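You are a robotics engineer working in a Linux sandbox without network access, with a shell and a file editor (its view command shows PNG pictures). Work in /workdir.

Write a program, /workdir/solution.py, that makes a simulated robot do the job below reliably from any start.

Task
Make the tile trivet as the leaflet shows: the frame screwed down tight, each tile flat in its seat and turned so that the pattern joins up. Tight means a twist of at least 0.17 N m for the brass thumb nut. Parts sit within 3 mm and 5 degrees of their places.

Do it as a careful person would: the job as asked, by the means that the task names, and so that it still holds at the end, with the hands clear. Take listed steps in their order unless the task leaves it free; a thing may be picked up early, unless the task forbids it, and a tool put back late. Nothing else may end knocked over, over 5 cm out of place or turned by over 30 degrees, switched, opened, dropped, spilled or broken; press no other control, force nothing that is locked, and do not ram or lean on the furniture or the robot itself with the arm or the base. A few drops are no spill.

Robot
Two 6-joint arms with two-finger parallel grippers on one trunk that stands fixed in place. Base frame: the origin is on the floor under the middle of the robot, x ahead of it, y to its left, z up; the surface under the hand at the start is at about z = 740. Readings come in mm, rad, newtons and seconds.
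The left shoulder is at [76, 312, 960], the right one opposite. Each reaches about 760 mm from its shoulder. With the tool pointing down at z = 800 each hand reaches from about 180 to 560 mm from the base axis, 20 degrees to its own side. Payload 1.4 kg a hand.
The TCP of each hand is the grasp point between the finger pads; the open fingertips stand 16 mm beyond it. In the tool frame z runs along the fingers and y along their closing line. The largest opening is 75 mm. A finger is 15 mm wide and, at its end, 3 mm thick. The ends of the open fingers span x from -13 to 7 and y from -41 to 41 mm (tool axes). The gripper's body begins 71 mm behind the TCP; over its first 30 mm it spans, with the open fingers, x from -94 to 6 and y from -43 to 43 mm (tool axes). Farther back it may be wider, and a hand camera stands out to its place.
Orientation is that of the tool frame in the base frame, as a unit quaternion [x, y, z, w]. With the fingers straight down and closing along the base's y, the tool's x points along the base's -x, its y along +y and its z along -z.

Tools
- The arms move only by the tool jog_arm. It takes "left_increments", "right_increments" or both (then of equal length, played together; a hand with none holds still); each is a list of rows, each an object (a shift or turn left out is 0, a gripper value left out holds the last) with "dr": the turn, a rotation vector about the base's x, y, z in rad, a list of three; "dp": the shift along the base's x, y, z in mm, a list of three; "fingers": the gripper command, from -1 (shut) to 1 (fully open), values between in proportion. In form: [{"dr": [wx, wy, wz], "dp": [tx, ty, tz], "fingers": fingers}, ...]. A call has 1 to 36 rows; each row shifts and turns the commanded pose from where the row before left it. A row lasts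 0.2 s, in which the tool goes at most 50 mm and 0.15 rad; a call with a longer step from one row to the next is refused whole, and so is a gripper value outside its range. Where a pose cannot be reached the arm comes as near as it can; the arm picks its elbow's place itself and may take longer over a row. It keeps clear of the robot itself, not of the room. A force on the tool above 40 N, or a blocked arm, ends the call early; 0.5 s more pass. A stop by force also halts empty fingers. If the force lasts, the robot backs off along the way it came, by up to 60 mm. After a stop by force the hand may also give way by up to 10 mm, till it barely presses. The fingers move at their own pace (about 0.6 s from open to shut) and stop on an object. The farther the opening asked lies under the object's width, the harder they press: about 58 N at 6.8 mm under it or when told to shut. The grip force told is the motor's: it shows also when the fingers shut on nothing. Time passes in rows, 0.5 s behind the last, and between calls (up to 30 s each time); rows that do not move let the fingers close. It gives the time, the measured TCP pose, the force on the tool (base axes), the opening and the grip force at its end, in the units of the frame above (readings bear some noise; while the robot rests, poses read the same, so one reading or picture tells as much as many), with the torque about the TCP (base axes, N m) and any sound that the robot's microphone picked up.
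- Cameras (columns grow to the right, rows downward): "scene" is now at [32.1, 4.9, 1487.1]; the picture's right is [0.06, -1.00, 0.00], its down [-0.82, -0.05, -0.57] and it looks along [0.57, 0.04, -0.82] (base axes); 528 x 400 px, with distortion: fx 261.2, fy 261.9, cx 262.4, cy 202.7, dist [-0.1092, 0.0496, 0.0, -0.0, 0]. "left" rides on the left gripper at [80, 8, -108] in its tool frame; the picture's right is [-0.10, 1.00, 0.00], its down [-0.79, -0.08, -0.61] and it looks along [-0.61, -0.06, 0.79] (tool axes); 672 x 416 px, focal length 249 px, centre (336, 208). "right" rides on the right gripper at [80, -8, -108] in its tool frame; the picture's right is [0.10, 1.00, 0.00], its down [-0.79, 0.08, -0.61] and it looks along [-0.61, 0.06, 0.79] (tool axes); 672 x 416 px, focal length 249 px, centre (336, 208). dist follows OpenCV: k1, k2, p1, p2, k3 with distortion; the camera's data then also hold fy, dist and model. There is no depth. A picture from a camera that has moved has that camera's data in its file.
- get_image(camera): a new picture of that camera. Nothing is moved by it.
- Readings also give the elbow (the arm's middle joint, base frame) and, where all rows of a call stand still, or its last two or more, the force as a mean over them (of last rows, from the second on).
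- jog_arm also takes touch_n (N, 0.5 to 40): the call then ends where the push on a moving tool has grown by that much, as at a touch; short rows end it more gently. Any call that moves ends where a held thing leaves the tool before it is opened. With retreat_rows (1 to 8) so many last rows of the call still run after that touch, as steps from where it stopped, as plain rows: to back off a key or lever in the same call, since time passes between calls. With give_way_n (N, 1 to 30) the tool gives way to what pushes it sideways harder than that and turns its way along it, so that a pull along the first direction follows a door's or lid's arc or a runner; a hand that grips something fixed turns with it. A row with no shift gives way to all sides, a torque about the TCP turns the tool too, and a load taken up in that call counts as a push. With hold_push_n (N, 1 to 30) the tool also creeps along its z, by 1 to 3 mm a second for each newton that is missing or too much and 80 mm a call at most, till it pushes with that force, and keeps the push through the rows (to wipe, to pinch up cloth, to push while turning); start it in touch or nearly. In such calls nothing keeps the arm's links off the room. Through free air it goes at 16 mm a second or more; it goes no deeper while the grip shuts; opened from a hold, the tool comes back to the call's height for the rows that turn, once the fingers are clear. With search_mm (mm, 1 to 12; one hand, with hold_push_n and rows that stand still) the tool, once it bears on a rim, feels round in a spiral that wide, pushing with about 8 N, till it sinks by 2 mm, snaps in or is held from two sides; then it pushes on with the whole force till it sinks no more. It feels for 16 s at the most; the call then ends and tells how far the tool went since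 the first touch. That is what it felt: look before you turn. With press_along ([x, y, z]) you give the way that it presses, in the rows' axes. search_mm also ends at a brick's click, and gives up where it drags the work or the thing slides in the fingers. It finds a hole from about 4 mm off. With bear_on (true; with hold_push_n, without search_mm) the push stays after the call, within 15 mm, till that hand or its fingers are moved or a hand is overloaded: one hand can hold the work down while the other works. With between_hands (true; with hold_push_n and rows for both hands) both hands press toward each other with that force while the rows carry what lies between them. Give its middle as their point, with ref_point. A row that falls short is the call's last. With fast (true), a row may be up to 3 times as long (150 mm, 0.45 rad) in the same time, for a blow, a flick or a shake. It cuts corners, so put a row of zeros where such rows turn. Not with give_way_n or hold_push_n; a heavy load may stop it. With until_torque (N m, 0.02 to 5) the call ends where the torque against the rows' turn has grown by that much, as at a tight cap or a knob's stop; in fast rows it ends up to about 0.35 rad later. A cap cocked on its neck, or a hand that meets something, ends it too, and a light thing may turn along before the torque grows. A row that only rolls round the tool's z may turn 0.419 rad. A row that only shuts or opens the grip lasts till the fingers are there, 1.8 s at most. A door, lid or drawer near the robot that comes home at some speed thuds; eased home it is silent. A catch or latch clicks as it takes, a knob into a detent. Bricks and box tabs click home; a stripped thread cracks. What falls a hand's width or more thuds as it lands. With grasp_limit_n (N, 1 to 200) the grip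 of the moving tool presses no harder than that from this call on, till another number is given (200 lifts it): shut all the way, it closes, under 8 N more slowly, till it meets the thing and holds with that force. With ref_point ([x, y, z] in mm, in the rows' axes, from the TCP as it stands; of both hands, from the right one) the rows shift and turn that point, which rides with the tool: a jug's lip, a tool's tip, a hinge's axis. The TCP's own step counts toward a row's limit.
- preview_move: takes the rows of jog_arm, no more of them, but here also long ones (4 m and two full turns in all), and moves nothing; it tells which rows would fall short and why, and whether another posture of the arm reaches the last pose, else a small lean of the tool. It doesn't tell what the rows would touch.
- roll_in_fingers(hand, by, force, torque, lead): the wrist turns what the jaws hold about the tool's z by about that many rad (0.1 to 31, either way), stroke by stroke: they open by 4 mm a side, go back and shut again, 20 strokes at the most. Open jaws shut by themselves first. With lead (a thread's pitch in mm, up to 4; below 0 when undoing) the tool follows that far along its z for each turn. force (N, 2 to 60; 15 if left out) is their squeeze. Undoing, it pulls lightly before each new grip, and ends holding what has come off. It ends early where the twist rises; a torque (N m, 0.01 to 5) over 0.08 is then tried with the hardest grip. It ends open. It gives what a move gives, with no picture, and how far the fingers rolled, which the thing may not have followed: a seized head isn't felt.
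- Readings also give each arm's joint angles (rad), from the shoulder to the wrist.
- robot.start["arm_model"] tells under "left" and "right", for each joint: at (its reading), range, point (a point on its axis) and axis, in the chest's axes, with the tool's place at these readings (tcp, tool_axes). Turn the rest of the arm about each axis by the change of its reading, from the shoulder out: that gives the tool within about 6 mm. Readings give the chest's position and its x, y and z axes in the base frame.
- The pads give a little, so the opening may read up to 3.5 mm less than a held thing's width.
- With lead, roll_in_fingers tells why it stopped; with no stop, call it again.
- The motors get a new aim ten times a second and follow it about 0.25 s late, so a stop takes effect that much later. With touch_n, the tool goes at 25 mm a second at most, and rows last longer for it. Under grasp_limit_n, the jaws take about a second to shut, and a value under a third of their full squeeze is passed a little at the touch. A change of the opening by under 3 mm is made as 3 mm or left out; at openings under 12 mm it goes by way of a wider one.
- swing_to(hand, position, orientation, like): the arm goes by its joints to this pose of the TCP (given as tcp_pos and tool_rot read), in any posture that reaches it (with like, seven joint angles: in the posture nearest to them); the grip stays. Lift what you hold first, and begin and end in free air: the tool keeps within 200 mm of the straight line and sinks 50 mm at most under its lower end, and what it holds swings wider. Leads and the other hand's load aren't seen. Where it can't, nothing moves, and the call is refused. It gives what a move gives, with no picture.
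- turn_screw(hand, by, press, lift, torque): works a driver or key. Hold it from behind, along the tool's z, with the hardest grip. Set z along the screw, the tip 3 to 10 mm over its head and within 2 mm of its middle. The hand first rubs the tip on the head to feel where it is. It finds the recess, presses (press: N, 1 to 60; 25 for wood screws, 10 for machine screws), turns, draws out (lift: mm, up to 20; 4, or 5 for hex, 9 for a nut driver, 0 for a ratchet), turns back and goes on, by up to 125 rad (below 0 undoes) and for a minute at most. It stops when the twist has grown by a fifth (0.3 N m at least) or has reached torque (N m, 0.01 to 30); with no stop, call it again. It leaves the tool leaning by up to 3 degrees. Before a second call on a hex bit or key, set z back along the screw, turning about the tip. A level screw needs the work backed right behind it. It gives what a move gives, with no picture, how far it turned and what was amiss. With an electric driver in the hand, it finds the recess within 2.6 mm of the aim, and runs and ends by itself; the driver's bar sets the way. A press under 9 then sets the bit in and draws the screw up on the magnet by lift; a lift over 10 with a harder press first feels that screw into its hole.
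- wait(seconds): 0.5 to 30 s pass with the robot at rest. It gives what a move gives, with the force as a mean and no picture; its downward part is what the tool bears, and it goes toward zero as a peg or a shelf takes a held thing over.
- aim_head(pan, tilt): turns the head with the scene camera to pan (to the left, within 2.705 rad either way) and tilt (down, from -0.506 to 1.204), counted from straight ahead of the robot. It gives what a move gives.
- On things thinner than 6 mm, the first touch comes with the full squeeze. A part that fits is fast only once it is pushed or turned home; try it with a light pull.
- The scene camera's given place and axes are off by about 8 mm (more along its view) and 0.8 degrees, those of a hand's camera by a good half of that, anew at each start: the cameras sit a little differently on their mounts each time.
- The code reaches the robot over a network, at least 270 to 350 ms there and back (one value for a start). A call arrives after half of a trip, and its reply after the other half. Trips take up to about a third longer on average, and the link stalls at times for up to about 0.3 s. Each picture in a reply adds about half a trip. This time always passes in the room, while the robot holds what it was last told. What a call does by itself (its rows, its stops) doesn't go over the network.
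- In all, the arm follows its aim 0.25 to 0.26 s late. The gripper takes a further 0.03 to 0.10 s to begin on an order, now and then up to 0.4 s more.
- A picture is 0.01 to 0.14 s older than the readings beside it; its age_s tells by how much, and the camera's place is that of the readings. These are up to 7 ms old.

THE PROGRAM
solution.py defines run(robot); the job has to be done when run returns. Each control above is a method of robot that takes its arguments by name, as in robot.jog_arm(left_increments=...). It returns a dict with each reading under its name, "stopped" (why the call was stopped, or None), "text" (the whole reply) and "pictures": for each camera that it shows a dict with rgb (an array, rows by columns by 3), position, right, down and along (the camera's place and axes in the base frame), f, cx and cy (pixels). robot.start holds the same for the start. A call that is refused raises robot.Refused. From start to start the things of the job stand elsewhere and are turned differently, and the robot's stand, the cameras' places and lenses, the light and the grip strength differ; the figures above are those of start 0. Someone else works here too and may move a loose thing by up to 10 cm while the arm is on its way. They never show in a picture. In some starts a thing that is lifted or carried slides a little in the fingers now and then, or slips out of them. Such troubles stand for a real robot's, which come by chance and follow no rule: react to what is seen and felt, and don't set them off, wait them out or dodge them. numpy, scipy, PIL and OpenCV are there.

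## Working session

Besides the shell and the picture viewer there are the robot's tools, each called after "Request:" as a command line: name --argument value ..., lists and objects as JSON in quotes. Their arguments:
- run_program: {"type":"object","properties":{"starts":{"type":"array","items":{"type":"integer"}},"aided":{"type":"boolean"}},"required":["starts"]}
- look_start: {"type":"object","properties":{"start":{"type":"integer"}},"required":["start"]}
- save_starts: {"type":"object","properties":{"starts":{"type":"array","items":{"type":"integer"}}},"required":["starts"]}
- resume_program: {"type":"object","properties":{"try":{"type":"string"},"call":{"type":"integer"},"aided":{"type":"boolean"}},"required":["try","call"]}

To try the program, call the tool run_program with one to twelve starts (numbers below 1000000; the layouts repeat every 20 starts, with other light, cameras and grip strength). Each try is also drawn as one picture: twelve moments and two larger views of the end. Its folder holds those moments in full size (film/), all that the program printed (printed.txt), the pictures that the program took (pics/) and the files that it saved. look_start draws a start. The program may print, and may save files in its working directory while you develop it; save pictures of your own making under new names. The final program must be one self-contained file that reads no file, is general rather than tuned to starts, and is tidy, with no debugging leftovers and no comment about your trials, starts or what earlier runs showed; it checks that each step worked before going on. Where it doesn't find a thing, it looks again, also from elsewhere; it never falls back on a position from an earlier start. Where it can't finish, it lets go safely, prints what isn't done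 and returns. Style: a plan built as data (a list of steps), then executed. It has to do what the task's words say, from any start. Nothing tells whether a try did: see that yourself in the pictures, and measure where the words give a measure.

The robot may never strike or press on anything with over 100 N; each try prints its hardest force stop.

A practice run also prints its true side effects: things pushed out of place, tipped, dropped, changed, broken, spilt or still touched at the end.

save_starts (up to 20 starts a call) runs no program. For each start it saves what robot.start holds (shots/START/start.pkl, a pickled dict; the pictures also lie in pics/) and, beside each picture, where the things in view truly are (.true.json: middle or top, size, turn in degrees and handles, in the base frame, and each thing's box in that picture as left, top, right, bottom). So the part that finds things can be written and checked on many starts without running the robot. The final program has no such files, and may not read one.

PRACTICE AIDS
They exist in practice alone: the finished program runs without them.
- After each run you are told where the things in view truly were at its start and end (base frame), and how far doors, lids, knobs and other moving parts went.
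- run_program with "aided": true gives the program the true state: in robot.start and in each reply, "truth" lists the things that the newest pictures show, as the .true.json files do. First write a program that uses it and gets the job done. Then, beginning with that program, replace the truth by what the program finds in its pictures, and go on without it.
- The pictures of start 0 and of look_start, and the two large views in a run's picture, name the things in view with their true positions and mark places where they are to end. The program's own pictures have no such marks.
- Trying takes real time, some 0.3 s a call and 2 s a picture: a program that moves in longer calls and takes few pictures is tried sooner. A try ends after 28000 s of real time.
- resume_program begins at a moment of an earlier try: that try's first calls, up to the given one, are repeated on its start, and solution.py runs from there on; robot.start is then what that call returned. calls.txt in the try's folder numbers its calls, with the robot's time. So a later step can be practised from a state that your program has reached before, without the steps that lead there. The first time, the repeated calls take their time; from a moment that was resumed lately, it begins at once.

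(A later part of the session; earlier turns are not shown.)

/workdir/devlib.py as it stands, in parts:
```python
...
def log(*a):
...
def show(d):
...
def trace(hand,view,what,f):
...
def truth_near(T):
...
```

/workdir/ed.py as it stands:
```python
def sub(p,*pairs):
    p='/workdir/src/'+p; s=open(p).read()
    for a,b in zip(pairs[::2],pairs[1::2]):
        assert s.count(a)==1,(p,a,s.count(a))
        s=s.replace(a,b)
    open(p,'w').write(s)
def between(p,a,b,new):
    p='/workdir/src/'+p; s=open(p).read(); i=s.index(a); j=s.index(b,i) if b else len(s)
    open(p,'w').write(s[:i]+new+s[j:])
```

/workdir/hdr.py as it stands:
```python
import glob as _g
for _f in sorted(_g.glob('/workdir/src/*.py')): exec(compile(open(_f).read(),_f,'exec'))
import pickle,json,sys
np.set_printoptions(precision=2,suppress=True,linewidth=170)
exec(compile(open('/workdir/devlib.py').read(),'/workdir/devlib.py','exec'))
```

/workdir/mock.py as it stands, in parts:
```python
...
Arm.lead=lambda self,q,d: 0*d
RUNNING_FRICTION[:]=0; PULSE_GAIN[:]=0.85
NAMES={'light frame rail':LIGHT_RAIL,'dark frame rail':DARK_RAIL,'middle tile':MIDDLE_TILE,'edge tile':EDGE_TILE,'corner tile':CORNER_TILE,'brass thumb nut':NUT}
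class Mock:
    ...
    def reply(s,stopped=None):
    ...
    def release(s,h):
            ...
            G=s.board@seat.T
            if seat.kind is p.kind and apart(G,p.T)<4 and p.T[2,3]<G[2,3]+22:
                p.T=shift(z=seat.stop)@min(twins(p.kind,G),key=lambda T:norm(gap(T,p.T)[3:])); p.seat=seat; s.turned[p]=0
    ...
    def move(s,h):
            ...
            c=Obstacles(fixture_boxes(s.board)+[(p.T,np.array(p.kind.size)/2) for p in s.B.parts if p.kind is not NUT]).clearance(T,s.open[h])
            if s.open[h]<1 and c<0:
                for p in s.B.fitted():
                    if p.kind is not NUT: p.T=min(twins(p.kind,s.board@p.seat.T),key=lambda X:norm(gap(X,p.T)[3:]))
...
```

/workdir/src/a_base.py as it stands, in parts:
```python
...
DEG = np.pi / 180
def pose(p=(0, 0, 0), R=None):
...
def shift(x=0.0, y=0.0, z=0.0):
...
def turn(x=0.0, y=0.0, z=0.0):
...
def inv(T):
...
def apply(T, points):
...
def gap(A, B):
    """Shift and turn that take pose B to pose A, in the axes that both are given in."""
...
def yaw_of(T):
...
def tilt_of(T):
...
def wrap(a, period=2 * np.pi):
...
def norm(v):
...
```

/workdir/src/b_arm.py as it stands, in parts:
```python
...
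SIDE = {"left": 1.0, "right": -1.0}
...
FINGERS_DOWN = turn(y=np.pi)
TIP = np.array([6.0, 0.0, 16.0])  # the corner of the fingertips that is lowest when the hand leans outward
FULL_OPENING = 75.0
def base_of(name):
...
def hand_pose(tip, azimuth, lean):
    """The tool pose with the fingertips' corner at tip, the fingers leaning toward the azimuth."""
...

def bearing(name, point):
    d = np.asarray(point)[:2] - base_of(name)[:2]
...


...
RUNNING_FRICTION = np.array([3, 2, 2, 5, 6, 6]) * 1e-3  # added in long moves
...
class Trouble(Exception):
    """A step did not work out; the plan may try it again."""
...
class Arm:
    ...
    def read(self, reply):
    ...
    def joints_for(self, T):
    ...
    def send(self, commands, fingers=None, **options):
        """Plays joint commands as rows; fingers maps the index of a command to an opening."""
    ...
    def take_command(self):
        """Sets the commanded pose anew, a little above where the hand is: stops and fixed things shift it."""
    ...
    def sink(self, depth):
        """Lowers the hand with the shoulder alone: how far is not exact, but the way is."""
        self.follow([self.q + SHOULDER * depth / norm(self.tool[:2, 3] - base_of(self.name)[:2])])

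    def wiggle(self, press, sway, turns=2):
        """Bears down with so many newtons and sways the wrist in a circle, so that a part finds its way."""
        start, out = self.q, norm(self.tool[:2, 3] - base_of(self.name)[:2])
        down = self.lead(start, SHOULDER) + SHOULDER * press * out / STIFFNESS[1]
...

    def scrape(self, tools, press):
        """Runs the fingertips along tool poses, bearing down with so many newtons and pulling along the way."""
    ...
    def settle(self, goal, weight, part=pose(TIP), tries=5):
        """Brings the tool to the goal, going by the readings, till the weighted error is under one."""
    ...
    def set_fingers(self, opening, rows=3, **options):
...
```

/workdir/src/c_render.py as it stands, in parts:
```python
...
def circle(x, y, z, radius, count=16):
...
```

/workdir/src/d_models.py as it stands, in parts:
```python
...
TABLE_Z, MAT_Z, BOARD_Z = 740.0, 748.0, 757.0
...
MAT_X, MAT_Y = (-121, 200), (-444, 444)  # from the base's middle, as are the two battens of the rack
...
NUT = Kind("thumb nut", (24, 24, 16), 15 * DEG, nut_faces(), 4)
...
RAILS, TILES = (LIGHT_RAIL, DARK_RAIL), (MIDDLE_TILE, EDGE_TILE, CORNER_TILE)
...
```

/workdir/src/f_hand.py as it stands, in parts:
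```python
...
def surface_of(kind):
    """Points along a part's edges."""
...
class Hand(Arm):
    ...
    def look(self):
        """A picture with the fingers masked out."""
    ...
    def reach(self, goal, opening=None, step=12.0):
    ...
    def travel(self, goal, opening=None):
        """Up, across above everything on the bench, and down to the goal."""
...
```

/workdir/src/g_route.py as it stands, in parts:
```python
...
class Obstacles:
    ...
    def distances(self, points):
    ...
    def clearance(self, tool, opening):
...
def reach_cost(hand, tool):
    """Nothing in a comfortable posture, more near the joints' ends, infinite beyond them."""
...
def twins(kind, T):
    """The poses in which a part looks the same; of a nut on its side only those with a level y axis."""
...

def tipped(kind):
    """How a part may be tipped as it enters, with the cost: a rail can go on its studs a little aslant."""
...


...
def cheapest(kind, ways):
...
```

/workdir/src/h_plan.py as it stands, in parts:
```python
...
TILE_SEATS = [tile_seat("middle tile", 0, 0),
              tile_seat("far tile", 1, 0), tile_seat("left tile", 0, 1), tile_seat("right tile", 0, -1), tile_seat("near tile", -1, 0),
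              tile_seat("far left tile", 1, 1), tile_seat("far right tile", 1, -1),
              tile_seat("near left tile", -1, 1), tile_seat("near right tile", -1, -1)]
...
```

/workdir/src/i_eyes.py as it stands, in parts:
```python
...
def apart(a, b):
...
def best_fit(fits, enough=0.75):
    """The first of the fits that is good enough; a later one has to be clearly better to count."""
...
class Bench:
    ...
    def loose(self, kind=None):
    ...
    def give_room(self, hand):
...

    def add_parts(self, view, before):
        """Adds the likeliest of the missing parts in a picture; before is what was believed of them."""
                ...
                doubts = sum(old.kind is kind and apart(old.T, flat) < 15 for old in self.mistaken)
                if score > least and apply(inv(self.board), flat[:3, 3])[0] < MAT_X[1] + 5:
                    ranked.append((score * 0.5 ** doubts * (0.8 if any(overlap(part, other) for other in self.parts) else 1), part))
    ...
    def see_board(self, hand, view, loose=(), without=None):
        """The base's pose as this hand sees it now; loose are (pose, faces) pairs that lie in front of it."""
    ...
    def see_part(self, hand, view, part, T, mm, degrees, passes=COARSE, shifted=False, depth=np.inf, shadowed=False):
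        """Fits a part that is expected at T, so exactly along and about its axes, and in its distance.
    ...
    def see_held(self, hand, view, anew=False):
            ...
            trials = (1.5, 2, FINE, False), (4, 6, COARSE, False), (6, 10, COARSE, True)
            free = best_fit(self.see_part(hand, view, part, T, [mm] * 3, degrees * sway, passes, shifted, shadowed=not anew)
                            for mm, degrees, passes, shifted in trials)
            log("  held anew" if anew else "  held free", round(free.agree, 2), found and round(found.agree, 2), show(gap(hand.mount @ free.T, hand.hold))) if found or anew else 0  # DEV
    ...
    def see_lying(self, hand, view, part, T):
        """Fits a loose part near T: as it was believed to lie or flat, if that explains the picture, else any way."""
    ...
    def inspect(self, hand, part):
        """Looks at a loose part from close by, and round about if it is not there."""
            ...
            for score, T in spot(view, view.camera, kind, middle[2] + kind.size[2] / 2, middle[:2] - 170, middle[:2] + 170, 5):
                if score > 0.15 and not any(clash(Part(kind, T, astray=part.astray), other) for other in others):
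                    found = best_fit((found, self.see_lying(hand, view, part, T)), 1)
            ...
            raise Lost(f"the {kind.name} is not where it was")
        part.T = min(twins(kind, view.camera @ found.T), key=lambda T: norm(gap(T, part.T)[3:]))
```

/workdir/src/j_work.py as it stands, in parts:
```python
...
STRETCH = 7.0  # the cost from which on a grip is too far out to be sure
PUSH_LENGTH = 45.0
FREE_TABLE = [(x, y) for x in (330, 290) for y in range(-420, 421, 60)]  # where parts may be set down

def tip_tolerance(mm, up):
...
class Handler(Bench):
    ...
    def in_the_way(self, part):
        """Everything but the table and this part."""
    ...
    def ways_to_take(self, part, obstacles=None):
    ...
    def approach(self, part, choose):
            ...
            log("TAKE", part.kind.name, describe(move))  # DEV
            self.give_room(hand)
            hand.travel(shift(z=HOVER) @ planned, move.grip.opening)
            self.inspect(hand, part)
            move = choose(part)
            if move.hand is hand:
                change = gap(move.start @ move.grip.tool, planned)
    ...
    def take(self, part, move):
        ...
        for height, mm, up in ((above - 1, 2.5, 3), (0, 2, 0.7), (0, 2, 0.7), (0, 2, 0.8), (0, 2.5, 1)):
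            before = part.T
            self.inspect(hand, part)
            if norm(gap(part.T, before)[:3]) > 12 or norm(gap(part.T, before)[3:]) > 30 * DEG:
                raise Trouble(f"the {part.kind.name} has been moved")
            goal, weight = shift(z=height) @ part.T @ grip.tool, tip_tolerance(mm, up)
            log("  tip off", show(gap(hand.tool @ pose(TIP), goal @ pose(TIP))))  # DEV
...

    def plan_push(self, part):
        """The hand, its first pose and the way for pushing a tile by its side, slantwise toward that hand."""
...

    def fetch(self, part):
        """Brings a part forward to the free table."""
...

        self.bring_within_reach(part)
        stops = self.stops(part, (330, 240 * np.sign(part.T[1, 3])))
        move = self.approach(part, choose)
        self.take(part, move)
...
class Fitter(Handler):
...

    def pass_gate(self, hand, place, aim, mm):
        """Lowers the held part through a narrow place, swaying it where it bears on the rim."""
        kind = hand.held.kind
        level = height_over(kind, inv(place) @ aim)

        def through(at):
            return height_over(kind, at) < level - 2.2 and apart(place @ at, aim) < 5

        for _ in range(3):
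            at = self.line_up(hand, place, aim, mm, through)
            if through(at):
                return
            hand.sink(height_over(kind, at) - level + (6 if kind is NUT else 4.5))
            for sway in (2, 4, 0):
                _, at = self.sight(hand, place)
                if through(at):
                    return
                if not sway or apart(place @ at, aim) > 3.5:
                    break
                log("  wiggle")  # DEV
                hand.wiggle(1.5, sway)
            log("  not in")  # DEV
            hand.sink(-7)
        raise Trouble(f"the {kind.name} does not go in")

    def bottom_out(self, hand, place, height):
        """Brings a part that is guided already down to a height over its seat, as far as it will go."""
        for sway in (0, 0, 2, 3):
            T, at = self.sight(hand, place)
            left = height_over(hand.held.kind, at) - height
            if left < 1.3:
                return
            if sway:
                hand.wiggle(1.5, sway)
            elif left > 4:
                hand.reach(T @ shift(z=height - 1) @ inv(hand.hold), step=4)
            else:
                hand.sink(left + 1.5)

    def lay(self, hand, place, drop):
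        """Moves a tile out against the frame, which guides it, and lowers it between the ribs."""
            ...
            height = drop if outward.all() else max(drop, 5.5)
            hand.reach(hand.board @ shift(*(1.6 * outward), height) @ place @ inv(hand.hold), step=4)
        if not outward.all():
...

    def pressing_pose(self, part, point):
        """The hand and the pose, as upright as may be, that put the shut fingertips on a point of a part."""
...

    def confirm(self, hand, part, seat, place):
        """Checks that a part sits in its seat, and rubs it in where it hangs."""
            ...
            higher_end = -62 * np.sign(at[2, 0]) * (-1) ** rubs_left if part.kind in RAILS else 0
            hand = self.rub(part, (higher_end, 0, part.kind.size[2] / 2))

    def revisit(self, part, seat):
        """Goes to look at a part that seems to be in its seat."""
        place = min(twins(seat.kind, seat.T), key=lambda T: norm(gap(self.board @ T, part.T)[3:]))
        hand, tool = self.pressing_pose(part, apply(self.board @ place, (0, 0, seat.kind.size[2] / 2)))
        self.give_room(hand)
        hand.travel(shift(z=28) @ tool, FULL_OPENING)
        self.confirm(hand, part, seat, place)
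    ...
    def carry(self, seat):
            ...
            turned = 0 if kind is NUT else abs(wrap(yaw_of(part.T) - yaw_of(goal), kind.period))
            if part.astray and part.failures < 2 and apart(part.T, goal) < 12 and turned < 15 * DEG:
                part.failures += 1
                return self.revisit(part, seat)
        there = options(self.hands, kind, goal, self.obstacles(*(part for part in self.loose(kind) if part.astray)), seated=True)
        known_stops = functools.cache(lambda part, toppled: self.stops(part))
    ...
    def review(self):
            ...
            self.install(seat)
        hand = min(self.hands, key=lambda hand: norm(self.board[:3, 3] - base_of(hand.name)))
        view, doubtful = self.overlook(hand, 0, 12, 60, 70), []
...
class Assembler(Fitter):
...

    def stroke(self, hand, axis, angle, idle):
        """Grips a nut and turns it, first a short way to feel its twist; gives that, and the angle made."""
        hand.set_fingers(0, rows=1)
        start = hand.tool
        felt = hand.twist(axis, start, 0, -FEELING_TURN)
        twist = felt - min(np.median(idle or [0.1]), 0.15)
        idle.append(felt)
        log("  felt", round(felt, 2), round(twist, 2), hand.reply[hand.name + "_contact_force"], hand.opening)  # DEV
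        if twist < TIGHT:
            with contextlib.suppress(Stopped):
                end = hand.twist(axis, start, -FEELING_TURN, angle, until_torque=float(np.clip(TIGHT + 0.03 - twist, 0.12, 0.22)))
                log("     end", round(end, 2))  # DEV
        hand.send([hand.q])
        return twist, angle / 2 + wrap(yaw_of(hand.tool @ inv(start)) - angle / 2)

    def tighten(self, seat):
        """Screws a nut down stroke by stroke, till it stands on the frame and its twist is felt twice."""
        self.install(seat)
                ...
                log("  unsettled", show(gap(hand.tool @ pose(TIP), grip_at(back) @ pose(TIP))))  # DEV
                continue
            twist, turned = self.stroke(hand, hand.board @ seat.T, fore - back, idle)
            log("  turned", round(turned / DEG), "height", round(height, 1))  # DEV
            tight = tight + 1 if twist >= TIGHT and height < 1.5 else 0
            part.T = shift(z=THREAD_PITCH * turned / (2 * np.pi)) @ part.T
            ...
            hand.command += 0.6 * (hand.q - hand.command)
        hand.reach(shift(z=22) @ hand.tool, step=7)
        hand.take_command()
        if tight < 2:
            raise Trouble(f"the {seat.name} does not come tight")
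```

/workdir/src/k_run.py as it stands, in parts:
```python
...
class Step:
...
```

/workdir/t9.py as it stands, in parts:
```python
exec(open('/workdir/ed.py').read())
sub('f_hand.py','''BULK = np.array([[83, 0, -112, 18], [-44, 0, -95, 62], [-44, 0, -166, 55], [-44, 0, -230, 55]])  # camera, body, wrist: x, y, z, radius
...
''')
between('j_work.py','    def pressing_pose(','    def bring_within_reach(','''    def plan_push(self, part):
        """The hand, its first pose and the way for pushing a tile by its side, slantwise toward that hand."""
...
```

```bash
cd /workdir && cat > /tmp/e.py <<'EOF'
exec(open('/workdir/ed.py').read())
sub('b_arm.py','''def bearing(name, point):''','''def fingertip_pose(point, azimuth, lean, roll):
    """Like hand_pose for the shut fingers, which reach farther when they are rolled by a quarter turn."""
    lowest = np.array([0.5 + 5.5 * np.cos(roll), -1.9 * np.sin(roll), TIP[2]])
    return hand_pose(point, azimuth, lean) @ pose(TIP) @ turn(z=roll) @ pose(-lowest)


def span(name, point):
    """How far a point is from an arm's base, seen from above."""
    return norm(np.asarray(point)[:2] - base_of(name)[:2])


def bearing(name, point):''',
'''SHOULDER * depth / norm(self.tool[:2, 3] - base_of(self.name)[:2])])''','''SHOULDER * depth / span(self.name, self.tool[:, 3])])''',
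'''start, out = self.q, norm(self.tool[:2, 3] - base_of(self.name)[:2])''','''start, out = self.q, span(self.name, self.tool[:, 3])''')

between('j_work.py','    def plan_push(self, part):','    def fetch(self, part):','''    def pressing_pose(self, part, points, hands):
        """The hand and pose, as upright as may be, that put the shut fingertips on a part, best on the first point."""
        obstacles, ways = self.obstacles(part), []
        for hand, point, swing, lean, roll in itertools.product(hands, points, (0, -25, 25), (8, 16, 24, 33, 40, 46), (0, -90, 90)):
            tool = fingertip_pose(point, bearing(hand.name, point) + swing * DEG, lean * DEG, roll * DEG)
            cost = reach_cost(hand, tool) + lean / 20 + 3 * (lean > 40) + abs(roll) / 200 + abs(swing) / 200 + norm(point - points[0]) / 10
            if np.isfinite(cost):
                crowding = max(0.0, 3 - obstacles.clearance(shift(z=2) @ tool, 8))
                ways.append((cost + crowding + apart(tool, hand.tool) / 400, hand, tool))
        if not ways:
            raise Trouble(f"no hand gets at the {part.kind.name}")
        log("  pressing", round(min(w[0] for w in ways), 1), [(w[1].name, round(tilt_of(w[2] @ FINGERS_DOWN) / DEG), w[1].joints_for(w[2]).round(2).tolist()) for w in [min(ways, key=lambda way: way[0])]])  # DEV
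        return min(ways, key=lambda way: way[0])[1:]

    def slide(self, hand, tool, path, press):
        """Sets the shut fingertips down at a pose, scrapes along a path that counts from there, and lifts them."""
        hand.reach(shift(z=8) @ tool, step=7)
        hand.settle(shift(z=8) @ tool, tip_tolerance(3, 2), tries=3)
        hand.reach(shift(z=-1) @ tool, step=5)
        log("  tip off", show(gap(hand.tool @ pose(TIP), tool @ pose(TIP))))  # DEV
        hand.scrape([shift(*point) @ tool for point in path], press)
        log("  slid", show(gap(hand.tool @ pose(TIP), tool @ pose(TIP))), path[-1], hand.reply[hand.name + "_contact_force"])  # DEV
        hand.reach(shift(*path[-1], 20) @ tool, step=7)
        hand.take_command()

    def plan_drag(self, part):
        """The hand, its pose on a part's top, and the free way along which it brings the part nearest."""
        others, middle = self.in_the_way(part), part.T[:3, 3]
        outline = apply(part.T, surface_of(part.kind))
        outline[:, 2] = MAT_Z + 5

        def left_to_go(choice):
            hand, way = choice
            blocked = np.mean([others.distances(outline + share * way).min() < 3 for share in np.linspace(0.15, 1, 7)])
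            return span(hand.name, middle + way) + span(hand.name, middle) + 80 * blocked

        ways = [length * point for point in circle(0, 0, 0, 1, 24) for length in (30, 60)]
        hand, way = min(itertools.product(self.hands, ways), key=left_to_go)
        top = pose(middle) @ turn(z=bearing(hand.name, middle))
        points = apply(top, [(-share * part.kind.size[1], 0, part.kind.size[2] / 2) for share in (0, 0.18, 0.36)])
        return *self.pressing_pose(part, points, [hand]), way

    def drag(self, part):
        hand, tool, way = self.plan_drag(part)
        for _ in range(3):
            looking, planned = hand, tool
            self.give_room(hand)
            hand.travel(shift(z=35) @ tool, 0)
            self.inspect(hand, part)
            hand, tool, way = self.plan_drag(part)
            if hand is looking and apart(tool, planned) < 25 and norm(gap(tool, planned)[3:]) < 30 * DEG:
                log("DRAG", part.kind.name, show(gap(part.T, np.eye(4))), way, truth_near(part.T))  # DEV
                self.slide(hand, tool, np.linspace((0, 0), way[:2], int(norm(way) / 5)), DRAGGING_PRESS + part.failures)
                part.T = pose(0.9 * way) @ part.T
                self.inspect(hand, part)
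                log("  dragged to", show(gap(part.T, np.eye(4))), truth_near(part.T))  # DEV
                return

    def bring_within_reach(self, part):
        """Drags a far part nearer while the hands could take it only at a stretch or not at all."""
        for _ in range(5):
            far = part.kind not in RAILS and min(span(name, part.T[:, 3]) for name in SIDE) > FAR
            if not far or cheapest(part.kind, self.ways_to_take(part)) < STRETCH + 2.5 - part.failures:
                return
            self.drag(part)

''')
between('j_work.py','    def pressing_pose(self, part, point):','    def confirm(self','''    def rub(self, part, spot, press):
        """Bears on a spot of a part that hangs in its seat, pushes it downhill and circles; gives the hand."""
        hand, tool = self.pressing_pose(part, apply(part.T, [spot]), self.hands)
        log("RUB", hand.name, press)  # DEV
        self.give_room(hand)
        hand.travel(shift(z=16) @ tool, 0)
        view = hand.look()
        tool = self.see_board(hand, view, [(inv(view.camera) @ part.T, part.kind.faces)], part) @ inv(self.board) @ tool
        downhill = part.T[:2, 2] / max(norm(part.T[:2, 2]), 0.02) * 10 * (part.kind in TILES)
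        rounds = [apply(turn(z=angle), (part.kind.size[1] / 9, 0, 0))[:2] for angle in np.arange(10) * np.pi / 4]
        self.slide(hand, tool, [share * downhill for share in (0, 0.4, 0.8, 1.2)] + [downhill / 2 + point for point in rounds], press)
        return hand

''')
sub('j_work.py','PUSH_LENGTH = 45.0\n','FAR = 635.0  # from an arm\'s base; only a part beyond this is ever dragged\nDRAGGING_PRESS = 7.0\n',
'''hand = self.rub(part, (higher_end, 0, part.kind.size[2] / 2))''','''hand = self.rub(part, (higher_end, 0, part.kind.size[2] / 2), 11 - 2 * rubs_left)''',
'''        hand, tool = self.pressing_pose(part, apply(self.board @ place, (0, 0, seat.kind.size[2] / 2)))
        self.give_room(hand)
        hand.travel(shift(z=28) @ tool, FULL_OPENING)''','''        hand, tool = self.pressing_pose(part, apply(self.board @ place, [(0, 0, seat.kind.size[2] / 2)]), self.hands)
        self.give_room(hand)
        hand.travel(shift(z=30) @ tool, 0)''',
'''            if part.astray and part.failures < 2 and apart(part.T, goal) < 12 and turned < 15 * DEG:
                part.failures += 1
                return self.revisit(part, seat)
''','''            if part.astray and apart(part.T, goal) < 12 and turned < 15 * DEG:
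                if part.failures < 2 or part.failures % 2 or not np.isfinite(cheapest(kind, self.ways_to_take(part))):
                    part.failures += 1
                    return self.revisit(part, seat)
''',
'''        part.failures += 1
        move = self.approach(part, choose)''','''        self.bring_within_reach(part)
        part.failures += 1
        move = self.approach(part, choose)''',
'''key=lambda hand: norm(self.board[:3, 3] - base_of(hand.name)))''','''key=lambda hand: span(hand.name, self.board[:, 3]))''',
'''            before = part.T
            self.inspect(hand, part)
            if norm(gap(part.T, before)[:3]) > 12 or norm(gap(part.T, before)[3:]) > 30 * DEG:
                raise Trouble(f"the {part.kind.name} has been moved")
''','''            self.follow_part(hand, part)
''')
between('j_work.py','    def pass_gate(self','    def bottom_out','''    def pass_gate(self, hand, place, aim, mm):
        """Lowers the held part through a narrow place, shoving and swaying it where it bears on the rim.

        A nut's distance from the camera is the least sure, so it is also tried nearer and farther.
        """
        kind = hand.held.kind
        level = height_over(kind, inv(place) @ aim)

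        def ray_to(at):
            return at[:3, 3] - apply(inv(hand.board @ place), (hand.tool @ hand.mount)[:3, 3])

        def through(at):
            ray = ray_to(at)
            too_far = (kind is NUT) * (at[:2, 3] @ ray[:2]) / (ray[:2] @ ray[:2])
            return height_over(kind, at) - too_far * ray[2] / 2 < level - 2.1 and apart(place @ at, goal) < 5

        goal = aim
        for farther in (2.2, -2.2, 4.4, -4.4, 0) if kind is NUT else (0, 0, 0):
            at = self.line_up(hand, place, goal, mm, through)
            if through(at):
                return
            hand.sink(height_over(kind, at) - level + (6 if kind is NUT else 4.5))
            for shove, sway in (4, 0), (0, 2), (6, 0), (0, 4), (0, 0):
                _, at = self.sight(hand, place)
                if through(at):
                    return
                way = (goal - place @ at)[:2, 3]
                if norm(way) > 3.5:
                    break
                if sway:
                    log("  wiggle")  # DEV
                    hand.wiggle(1.5, sway)
                elif shove and norm(way) > 0.3:
                    log("  shove", way)  # DEV
                    hand.reach(hand.board @ shift(*(shove * way / norm(way)), -5) @ goal @ inv(hand.hold), step=2)
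            log("  not in")  # DEV
            hand.sink(-7)
            ray = place[:2, :2] @ ray_to(at)[:2]
            goal = shift(*(farther * ray / norm(ray))) @ aim
        raise Trouble(f"the {kind.name} does not go in")

''')
sub('j_work.py','shift(*(1.6 * outward), height)','shift(*((4.5 if outward.all() else 1.6) * outward), height)')
between('j_work.py','    def stroke(self, hand','    def tighten(self','''    def stroke(self, hand, axis, angle, idle):
        """Grips a nut and turns it, first a short way to feel its twist; gives that, and the angle made."""
        hand.set_fingers(0, rows=1)
        start, friction = hand.tool, min(np.median(idle or [0.1]), 0.15)
        twist = hand.twist(axis, start, 0, -FEELING_TURN) - friction
        idle.append(twist + friction)
        log("  felt", round(twist + friction, 2), round(twist, 2), hand.reply[hand.name + "_contact_force"], hand.opening)  # DEV
        if twist < TIGHT / 2:
            with contextlib.suppress(Stopped):
                hand.twist(axis, start, -FEELING_TURN, angle, until_torque=min(TIGHT + 0.03 - twist, 0.22))
        elif twist < TIGHT + 0.04:
            twist = hand.twist(axis, start, -FEELING_TURN, -1.7 * FEELING_TURN) - friction
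            log("     then", round(twist, 2))  # DEV
        hand.send([hand.q])
        return twist, angle / 2 + wrap(yaw_of(hand.tool @ inv(start)) - angle / 2)

''')
sub('j_work.py','''        self.give_room(hand)
        hand.travel(shift(z=16) @ grip_at(back), NUT_OPENING)
        self.nut_height(hand, part)
        hand.reach(grip_at(back), step=6)
        for _ in range(int(12 * 2 * np.pi / (back - fore)) + 6):''','''        def come_down():
            hand.travel(shift(z=16) @ grip_at(back), NUT_OPENING)
            self.nut_height(hand, part)
            hand.reach(grip_at(back), step=6)

        def rise():
            hand.reach(shift(z=22) @ hand.tool, step=7)
            hand.take_command()

        self.give_room(hand)
        come_down()
        for _ in range(int(12 * 2 * np.pi / (back - fore)) + 8):''',
'''# DEV
                continue
''','''# DEV
                rise()
                come_down()
                continue
''','and height < 1.5 else 0','and height < 3 else 0',
'''        hand.reach(shift(z=22) @ hand.tool, step=7)
        hand.take_command()
        if tight < 2:''','''        rise()
        if tight < 2:''')
sub('i_eyes.py','''                if score > least and apply(inv(self.board), flat[:3, 3])[0] < MAT_X[1] + 5:''','''                if score > least and self.before_leaflet(flat):''',
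'''    def add_parts(self, view, before):''','''    def before_leaflet(self, T):
        """Whether a place is short of the leaflet, whose drawings may pass for parts."""
        return (inv(self.board) @ T)[0, 3] < MAT_X[1] + 5

    def add_parts(self, view, before):''',
'''if score > 0.15 and not any(''','''if score > 0.15 and self.before_leaflet(T) and not any(''',
'''            free = best_fit(self.see_part(hand, view, part, T, [mm] * 3, degrees * sway, passes, shifted, shadowed=not anew)
''','''            depth = np.inf if part.kind is not NUT else 0.5 if anew else 1.5
            free = best_fit(self.see_part(hand, view, part, T, [mm] * 3, degrees * sway, passes, shifted, depth, not anew)
''',
'''        part.T = min(twins(kind, view.camera @ found.T), key=lambda T: norm(gap(T, part.T)[3:]))
''','''        part.T = nearest_twin(kind, view.camera @ found.T, part.T)

    def follow_part(self, hand, part):
        """Looks at a part that the fingers are closing in on; a poor view of it changes nothing."""
        view = hand.look()
        found = self.see_lying(hand, view, part, part.T)
        trace(hand, view, "part", found)  # DEV
        T = nearest_twin(part.kind, view.camera @ found.T, part.T)
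        change = gap(T, part.T)
        if found.agree < 0.3 or found.agree > 0.55 and (norm(change[:3]) > 12 or norm(change[3:]) > 30 * DEG):
            raise Trouble(f"the {part.kind.name} has been moved")
        if found.agree > 0.55:
            part.T = T
''')
sub('g_route.py','''def tipped(kind):''','''def nearest_twin(kind, T, like):
    return min(twins(kind, T), key=lambda twin: norm(gap(twin, like)[3:]))


def tipped(kind):''')
sub('j_work.py','''place = min(twins(seat.kind, seat.T), key=lambda T: norm(gap(self.board @ T, part.T)[3:]))''','''place = nearest_twin(seat.kind, seat.T, inv(self.board) @ part.T)''')
EOF
python3 /tmp/e.py && python3 build.py dev
```

```text
2365 lines
```

```bash
cd /workdir && cat > /tmp/e.py <<'EOF'
exec(open('/workdir/ed.py').read())
sub('j_work.py','''ways.append((cost + crowding + apart(tool, hand.tool) / 400, hand, tool))''','''ways.append((cost + crowding + apart(tool, hand.tool) / 400 + norm(gap(tool, hand.tool)[3:]) / 8, hand, tool))''')
s=open('/workdir/mock.py').read()
s=s.replace("RUNNING_FRICTION[:]=0;","STIFFNESS[:]=1e9; RUNNING_FRICTION[:]=0;")
s=s.replace("""            if s.open[h]<1 and c<0:
""","""            if s.open[h]<1:
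                a,b=apply(old,[0,0,16]),apply(T,[0,0,16])
                for p in s.B.loose():
                    la,lb=apply(inv(p.T),a),apply(inv(p.T),b)
                    if max(la[2],lb[2])<p.kind.size[2]/2+5 and (abs(la[:2])<np.array(p.kind.size[:2])/2).all(): p.T=shift(*(b-a)[:2])@p.T
            if s.open[h]<1 and c<0:
""")
open('/workdir/mock.py','w').write(s)
EOF
python3 /tmp/e.py; cat > e6.py <<'EOF'

def experiment(robot):
    job=Assembler(robot)
    for step in make_plan(job)[:5]:
        if not carry_out(job,step): return
    seat=TILE_SEATS[0]
    for off in [(3,0),(0,-3),(-2.5,2.5)]:
        def lay(hand,place,drop):
            job.line_up(hand,place,shift(*off,3)@place,0.8,tries=4); hand.sink(4)
        job.lay=lay
        for p in job.parts:
            if p.seat: p.seat=None
        log('HANG',off)
        carry_out(job,Step('mid',job.install,(seat,)))
EOF
export OMP_NUM_THREADS=1 OPENBLAS_NUM_THREADS=1; (python3 mock.py 7 0.1 2>&1 | tail -3) & (python3 mock.py 9 0.1 2>&1 | tail -3); wait; grep -E "DRAG|dragged|pressing|TROUBLE|RUB|MOCK|Error" mock/7/log.txt mock/9/log.txt | cut -c1-170 | head -50
```

```text
Not done: put on the near right nut; tighten the near right nut; lay the middle tile; lay the far tile; lay the left tile; lay the right tile; lay the near tile; lay the far left tile; lay the far right tile; lay the near left tile; lay the near right tile; check that the tiles lie flat.
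calls 752 time 1610.500000000151 cpu 132
9 seated 6 tight 3
Not done: lay the far left tile; lay the far right tile; lay the near left tile; lay the near right tile; check that the tiles lie flat.
calls 1081 time 2297.9000000001142 cpu 193
7 seated 13 tight 4
mock/7/log.txt:  40    83   pressing 6.6 [('left', 40, [-0.31, 1.29, 0.82, 0.33, -0.05, -1.51])]
mock/7/log.txt:  42    91   pressing 5.1 [('left', 40, [-0.31, 1.29, 0.82, 0.33, -0.05, -1.51])]
mock/7/log.txt:  42    91 DRAG corner tile [701.9 36.1 754.0 | 0.0 -0.0 -71.0] [-52.  30.   0.] 
mock/7/log.txt:  48   105   dragged to [649.9 66.1 754.0 | 0.0 0.0 -71.0] 
mock/7/log.txt:  57   121 MOCK drop
mock/7/log.txt:  60   132 TROUBLE fetch what lies behind the base : the corner tile is not to be seen in the fingers 
mock/7/log.txt: 861  1858 MOCK drop
mock/7/log.txt: 863  1866 TROUBLE lay the near tile : the edge tile is not to be seen in the fingers 
mock/7/log.txt: 908  1961 MOCK hang
mock/7/log.txt: 911  1966   pressing 0.5 [('right', 8, [0.49, 1.03, 1.04, 0.93, 0.0, -0.0])]
mock/7/log.txt: 911  1966 RUB right 5
mock/7/log.txt: 942  2032 TROUBLE lay the far left tile : the far left tile is not in its seat 
mock/7/log.txt: 970  2083 TROUBLE lay the far left tile : the far left tile is not in its seat 
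mock/7/log.txt: 998  2134 TROUBLE lay the far left tile : the far left tile is not in its seat 
mock/7/log.txt:1029  2196 TROUBLE lay the far left tile : the far left tile is not in its seat 
mock/7/log.txt:1057  2247 TROUBLE lay the far left tile : the far left tile is not in its seat 
mock/7/log.txt:1072  2278 MOCK drop
mock/7/log.txt:1076  2285 TROUBLE lay the far left tile : the corner tile is not to be seen in the fingers 
mock/9/log.txt:  40    85   pressing 7.5 [('left', 40, [-0.34, 1.33, 0.74, 0.37, -0.05, -1.51])]
mock/9/log.txt:  42    93   pressing 5.8 [('left', 40, [-0.34, 1.33, 0.75, 0.37, -0.05, -1.51])]
mock/9/log.txt:  42    93 DRAG edge tile [698.0 14.1 754.0 | -0.0 -0.0 152.0] [-42.4  42.4   0. ] 
mock/9/log.txt:  48   107   dragged to [655.5 56.5 754.0 | 0.0 -0.1 152.0] 
mock/9/log.txt:  74   162 MOCK drop
mock/9/log.txt:  76   169 TROUBLE put on the far rail : the light rail is not to be seen in the fingers 
mock/9/log.txt: 100   215 MOCK hang
mock/9/log.txt: 103   220   pressing 1.8 [('right', 24, [0.37, 1.05, 1.1, 0.57, -0.04, -1.49])]
mock/9/log.txt: 103   220 RUB right 5
mock/9/log.txt: 120   256 MOCK drop
mock/9/log.txt: 403   805 MOCK drop
mock/9/log.txt: 405   814 TROUBLE put on the far right nut : the thumb nut is not to be seen in the fingers 
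mock/9/log.txt: 571  1180 TROUBLE put on the near left nut : the thumb nut is not where it was 
mock/9/log.txt: 688  1482 TROUBLE put on the near right nut : the thumb nut is not where it was 
mock/9/log.txt: 698  1502 TROUBLE put on the near right nut : the thumb nut is not where it was 
mock/9/log.txt: 713  1531 TROUBLE put on the near right nut : the fingers missed the thumb nut 
mock/9/log.txt: 724  1554 TROUBLE put on the near right nut : the thumb nut is not where it was 
mock/9/log.txt: 734  1574 TROUBLE put on the near right nut : the thumb nut is not where it was 
mock/9/log.txt: 744  1594 TROUBLE put on the near right nut : the thumb nut is not where it was 
```

```bash
cd /workdir && sed -i 's/apart(G,p.T)<4 and/apart(G,p.T)<(7.5 if p.kind is CORNER_TILE else 4) and/' mock.py && python3 build.py dev e6.py
```

```text
2379 lines
```

Request:
run_program --starts '[1,5,7,9]' --aided true

```text
start 1: the program ran to its end; ended at 349 s after 172 calls; force stops 1, the hardest at 40 N; side effects: none; picture: runs/030_start1/film.png
truly, at the start (base frame, mm): light frame rail middle [533.0, -243.0, 760.0], turned 0.0 degrees; light frame rail middle [533.0, -355.0, 760.0], turned 0.0 degrees; dark frame rail middle [533.0, -299.0, 760.0], turned 0.0 degrees; dark frame rail middle [533.0, -411.0, 760.0], turned 0.0 degrees; middle tile middle [448.0, 108.0, 754.0], turned -86.0 degrees; edge tile middle [410.0, 270.0, 753.0], turned 130.0 degrees; edge tile middle [454.0, 375.0, 753.0], turned 87.0 degrees; edge tile middle [530.0, 108.0, 754.0], turned -178.0 degrees; edge tile middle [688.0, -36.0, 754.0], turned -99.0 degrees; corner tile middle [424.0, 194.0, 754.0], turned -97.0 degrees; corner tile middle [528.0, 258.0, 754.0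], turned 178.0 degrees; corner tile middle [651.0, 220.0, 754.0], turned -139.0 degrees; corner tile middle [589.0, 375.0, 753.0], turned 57.0 degrees; brass thumb nut middle [509.0, -515.0, 756.0], turned -99.0 degrees; brass thumb nut middle [279.0, -510.0, 748.0], turned 109.0 degrees; brass thumb nut middle [670.0, -429.0, 756.0], turned -122.0 degrees
truly, at the end (base frame, mm): light frame rail middle [533.0, -243.0, 760.0], turned 0.0 degrees; light frame rail middle [533.0, -355.0, 760.0], turned 0.0 degrees; dark frame rail middle [533.0, -299.0, 760.0], turned 0.0 degrees; dark frame rail middle [533.0, -411.0, 760.0], turned 0.0 degrees; middle tile middle [533.0, -76.0, 764.0], turned -90.0 degrees; edge tile middle [409.0, 270.0, 753.0], turned 130.0 degrees; edge tile middle [455.0, 375.0, 753.0], turned 88.0 degrees; edge tile middle [530.0, 108.0, 754.0], turned -178.0 degrees; edge tile middle [343.0, -295.0, 746.0], turned -43.0 degrees; corner tile middle [424.0, 194.0, 754.0], turned -97.0 degrees; corner tile middle [528.0, 258.0, 754.0], turned 178.0 degrees; corner tile middle [651.0, 220.0, 754.0], turned -139.0 degrees; corner tile middle [589.0, 376.0, 753.0], turned 57.0 degrees; brass thumb nut middle [509.0, -515.0, 756.0], turned -99.0 degrees; brass thumb nut middle [279.0, -510.0, 748.0], turned 109.0 degrees; trivet base middle [533.0, -76.0, 763.0], turned -90.0 degrees
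Could not mid: the right arm was stopped in row 7 (right hand): the force on the tool passed its limit at 40 N (the readings are from after the stop); the commanded pose is now the measured one.
calls 172 time 348.9 cpu 38

start 5: the program ran to its end; ended at 388 s after 189 calls; force stops 1, the hardest at 40 N; side effects: none; picture: runs/030_start5/film.png
truly, at the start (base frame, mm): light frame rail middle [533.0, -243.0, 760.0], turned 0.0 degrees; light frame rail middle [533.0, -355.0, 760.0], turned 0.0 degrees; dark frame rail middle [533.0, -299.0, 760.0], turned 0.0 degrees; dark frame rail middle [533.0, -411.0, 760.0], turned 0.0 degrees; middle tile middle [448.0, 108.0, 754.0], turned -86.0 degrees; edge tile middle [406.0, 330.0, 753.0], turned 158.0 degrees; edge tile middle [530.0, 194.0, 754.0], turned -93.0 degrees; edge tile middle [530.0, 108.0, 754.0], turned -178.0 degrees; edge tile middle [692.0, 19.0, 754.0], turned -163.0 degrees; corner tile middle [503.0, 353.0, 754.0], turned -18.0 degrees; corner tile middle [450.0, 199.0, 754.0], turned -169.0 degrees; corner tile middle [612.0, 169.0, 754.0], turned 5.0 degrees; corner tile middle [711.0, 262.0, 754.0], turned 76.0 degrees; brass thumb nut middle [400.0, -458.0, 748.0], turned 143.0 degrees; brass thumb nut middle [446.0, -561.0, 748.0], turned 15.0 degrees; brass thumb nut middle [685.0, -419.0, 756.0], turned -59.0 degrees
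truly, at the end (base frame, mm): light frame rail middle [533.0, -243.0, 760.0], turned 0.0 degrees; light frame rail middle [533.0, -355.0, 760.0], turned 0.0 degrees; dark frame rail middle [533.0, -299.0, 760.0], turned 0.0 degrees; dark frame rail middle [533.0, -411.0, 760.0], turned 0.0 degrees; middle tile middle [533.0, -75.0, 764.0], turned -90.0 degrees; edge tile middle [405.0, 330.0, 752.0], turned 158.0 degrees; edge tile middle [530.0, 194.0, 754.0], turned -93.0 degrees; edge tile middle [530.0, 108.0, 754.0], turned -178.0 degrees; edge tile middle [321.0, 234.0, 746.0], turned -135.0 degrees; corner tile middle [503.0, 353.0, 754.0], turned -18.0 degrees; corner tile middle [450.0, 199.0, 754.0], turned -169.0 degrees; corner tile middle [612.0, 169.0, 754.0], turned 5.0 degrees; corner tile middle [711.0, 262.0, 754.0], turned 76.0 degrees; brass thumb nut middle [400.0, -458.0, 748.0], turned 143.0 degrees; brass thumb nut middle [446.0, -561.0, 748.0], turned 15.0 degrees; trivet base middle [533.0, -75.0, 763.0], turned -90.0 degrees
Could not mid: the right arm was stopped in row 16 (right hand): the force on the tool passed its limit at 40 N (the readings are from after the stop); the commanded pose is now the measured one.
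calls 189 time 387.4 cpu 40

start 7: the program ran to its end; ended at 445 s after 217 calls; force stops 0; side effects: none; picture: runs/030_start7/film.png
truly, at the start (base frame, mm): light frame rail middle [533.0, -243.0, 760.0], turned 0.0 degrees; light frame rail middle [533.0, -355.0, 760.0], turned 0.0 degrees; dark frame rail middle [533.0, -299.0, 760.0], turned 0.0 degrees; dark frame rail middle [533.0, -411.0, 760.0], turned 0.0 degrees; middle tile middle [439.0, 128.0, 754.0], turned -114.0 degrees; edge tile middle [320.0, 252.0, 746.0], turned 97.0 degrees; edge tile middle [527.0, 220.0, 754.0], turned -179.0 degrees; edge tile middle [582.0, 111.0, 754.0], turned 56.0 degrees; edge tile middle [695.0, 178.0, 754.0], turned -35.0 degrees; corner tile middle [469.0, 364.0, 754.0], turned -82.0 degrees; corner tile middle [444.0, 221.0, 754.0], turned -79.0 degrees; corner tile middle [702.0, 36.0, 754.0], turned -71.0 degrees; corner tile middle [708.0, 278.0, 754.0], turned -121.0 degrees; brass thumb nut middle [349.0, -340.0, 748.0], turned 8.0 degrees; brass thumb nut middle [289.0, -382.0, 748.0], turned 109.0 degrees; brass thumb nut middle [595.0, -461.0, 756.0], turned -37.0 degrees
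truly, at the end (base frame, mm): light frame rail middle [533.0, -243.0, 760.0], turned 0.0 degrees; light frame rail middle [533.0, -355.0, 760.0], turned 0.0 degrees; dark frame rail middle [533.0, -299.0, 760.0], turned 0.0 degrees; dark frame rail middle [533.0, -411.0, 760.0], turned 0.0 degrees; middle tile middle [534.0, -74.0, 764.0], turned 180.0 degrees; edge tile middle [320.0, 252.0, 746.0], turned 97.0 degrees; edge tile middle [527.0, 220.0, 754.0], turned -179.0 degrees; edge tile middle [582.0, 111.0, 754.0], turned 56.0 degrees; edge tile middle [695.0, 178.0, 754.0], turned -35.0 degrees; corner tile middle [469.0, 364.0, 754.0], turned -82.0 degrees; corner tile middle [444.0, 221.0, 754.0], turned -79.0 degrees; corner tile middle [350.0, 95.0, 746.0], turned -96.0 degrees; corner tile middle [708.0, 278.0, 754.0], turned -121.0 degrees; brass thumb nut middle [349.0, -340.0, 748.0], turned 8.0 degrees; trivet base middle [534.0, -75.0, 763.0], turned -90.0 degrees; grey work board middle [573.0, -75.0, 747.0], turned -90.0 degrees
Could not mid: the middle tile does not sit in its seat.
calls 217 time 444.0 cpu 41

start 9: the program ran to its end; ended at 323 s after 158 calls; force stops 1, the hardest at 40 N; side effects: none; picture: runs/030_start9/film.png
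truly, at the start (base frame, mm): light frame rail middle [533.0, -243.0, 760.0], turned 0.0 degrees; light frame rail middle [533.0, -355.0, 760.0], turned 0.0 degrees; dark frame rail middle [533.0, -299.0, 760.0], turned 0.0 degrees; dark frame rail middle [533.0, -411.0, 760.0], turned 0.0 degrees; middle tile middle [448.0, 108.0, 754.0], turned -86.0 degrees; edge tile middle [499.0, 380.0, 752.0], turned -23.0 degrees; edge tile middle [444.0, 271.0, 754.0], turned -80.0 degrees; edge tile middle [522.0, 137.0, 754.0], turned -64.0 degrees; edge tile middle [698.0, 14.0, 754.0], turned 152.0 degrees; corner tile middle [335.0, 245.0, 746.0], turned -39.0 degrees; corner tile middle [525.0, 264.0, 754.0], turned 117.0 degrees; corner tile middle [686.0, 137.0, 754.0], turned -79.0 degrees; corner tile middle [670.0, 356.0, 754.0], turned -99.0 degrees; brass thumb nut middle [339.0, -570.0, 748.0], turned 86.0 degrees; brass thumb nut middle [334.0, -424.0, 748.0], turned -38.0 degrees; brass thumb nut middle [668.0, -371.0, 756.0], turned -77.0 degrees
truly, at the end (base frame, mm): light frame rail middle [533.0, -243.0, 760.0], turned 0.0 degrees; dark frame rail middle [533.0, -299.0, 760.0], turned 0.0 degrees; dark frame rail middle [533.0, -411.0, 760.0], turned 0.0 degrees; middle tile middle [533.0, -76.0, 764.0], turned -90.0 degrees; edge tile middle [499.0, 380.0, 752.0], turned -23.0 degrees; edge tile middle [444.0, 271.0, 754.0], turned -80.0 degrees; edge tile middle [522.0, 137.0, 754.0], turned -64.0 degrees; edge tile middle [325.0, 122.0, 746.0], turned 134.0 degrees; corner tile middle [335.0, 245.0, 746.0], turned -39.0 degrees; corner tile middle [525.0, 264.0, 754.0], turned 117.0 degrees; corner tile middle [686.0, 137.0, 754.0], turned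 -79.0 degrees; corner tile middle [670.0, 356.0, 754.0], turned -99.0 degrees; brass thumb nut middle [339.0, -570.0, 748.0], turned 86.0 degrees; brass thumb nut middle [334.0, -424.0, 748.0], turned -38.0 degrees; brass thumb nut middle [660.0, -519.0, 756.0], turned -71.0 degrees; trivet base middle [532.0, -76.0, 763.0], turned -90.0 degrees
Could not mid: the right arm was stopped in row 6 (right hand): the force on the tool passed its limit at 40 N (the readings are from after the stop); the commanded pose is now the measured one.
calls 158 time 322.2 cpu 39
```

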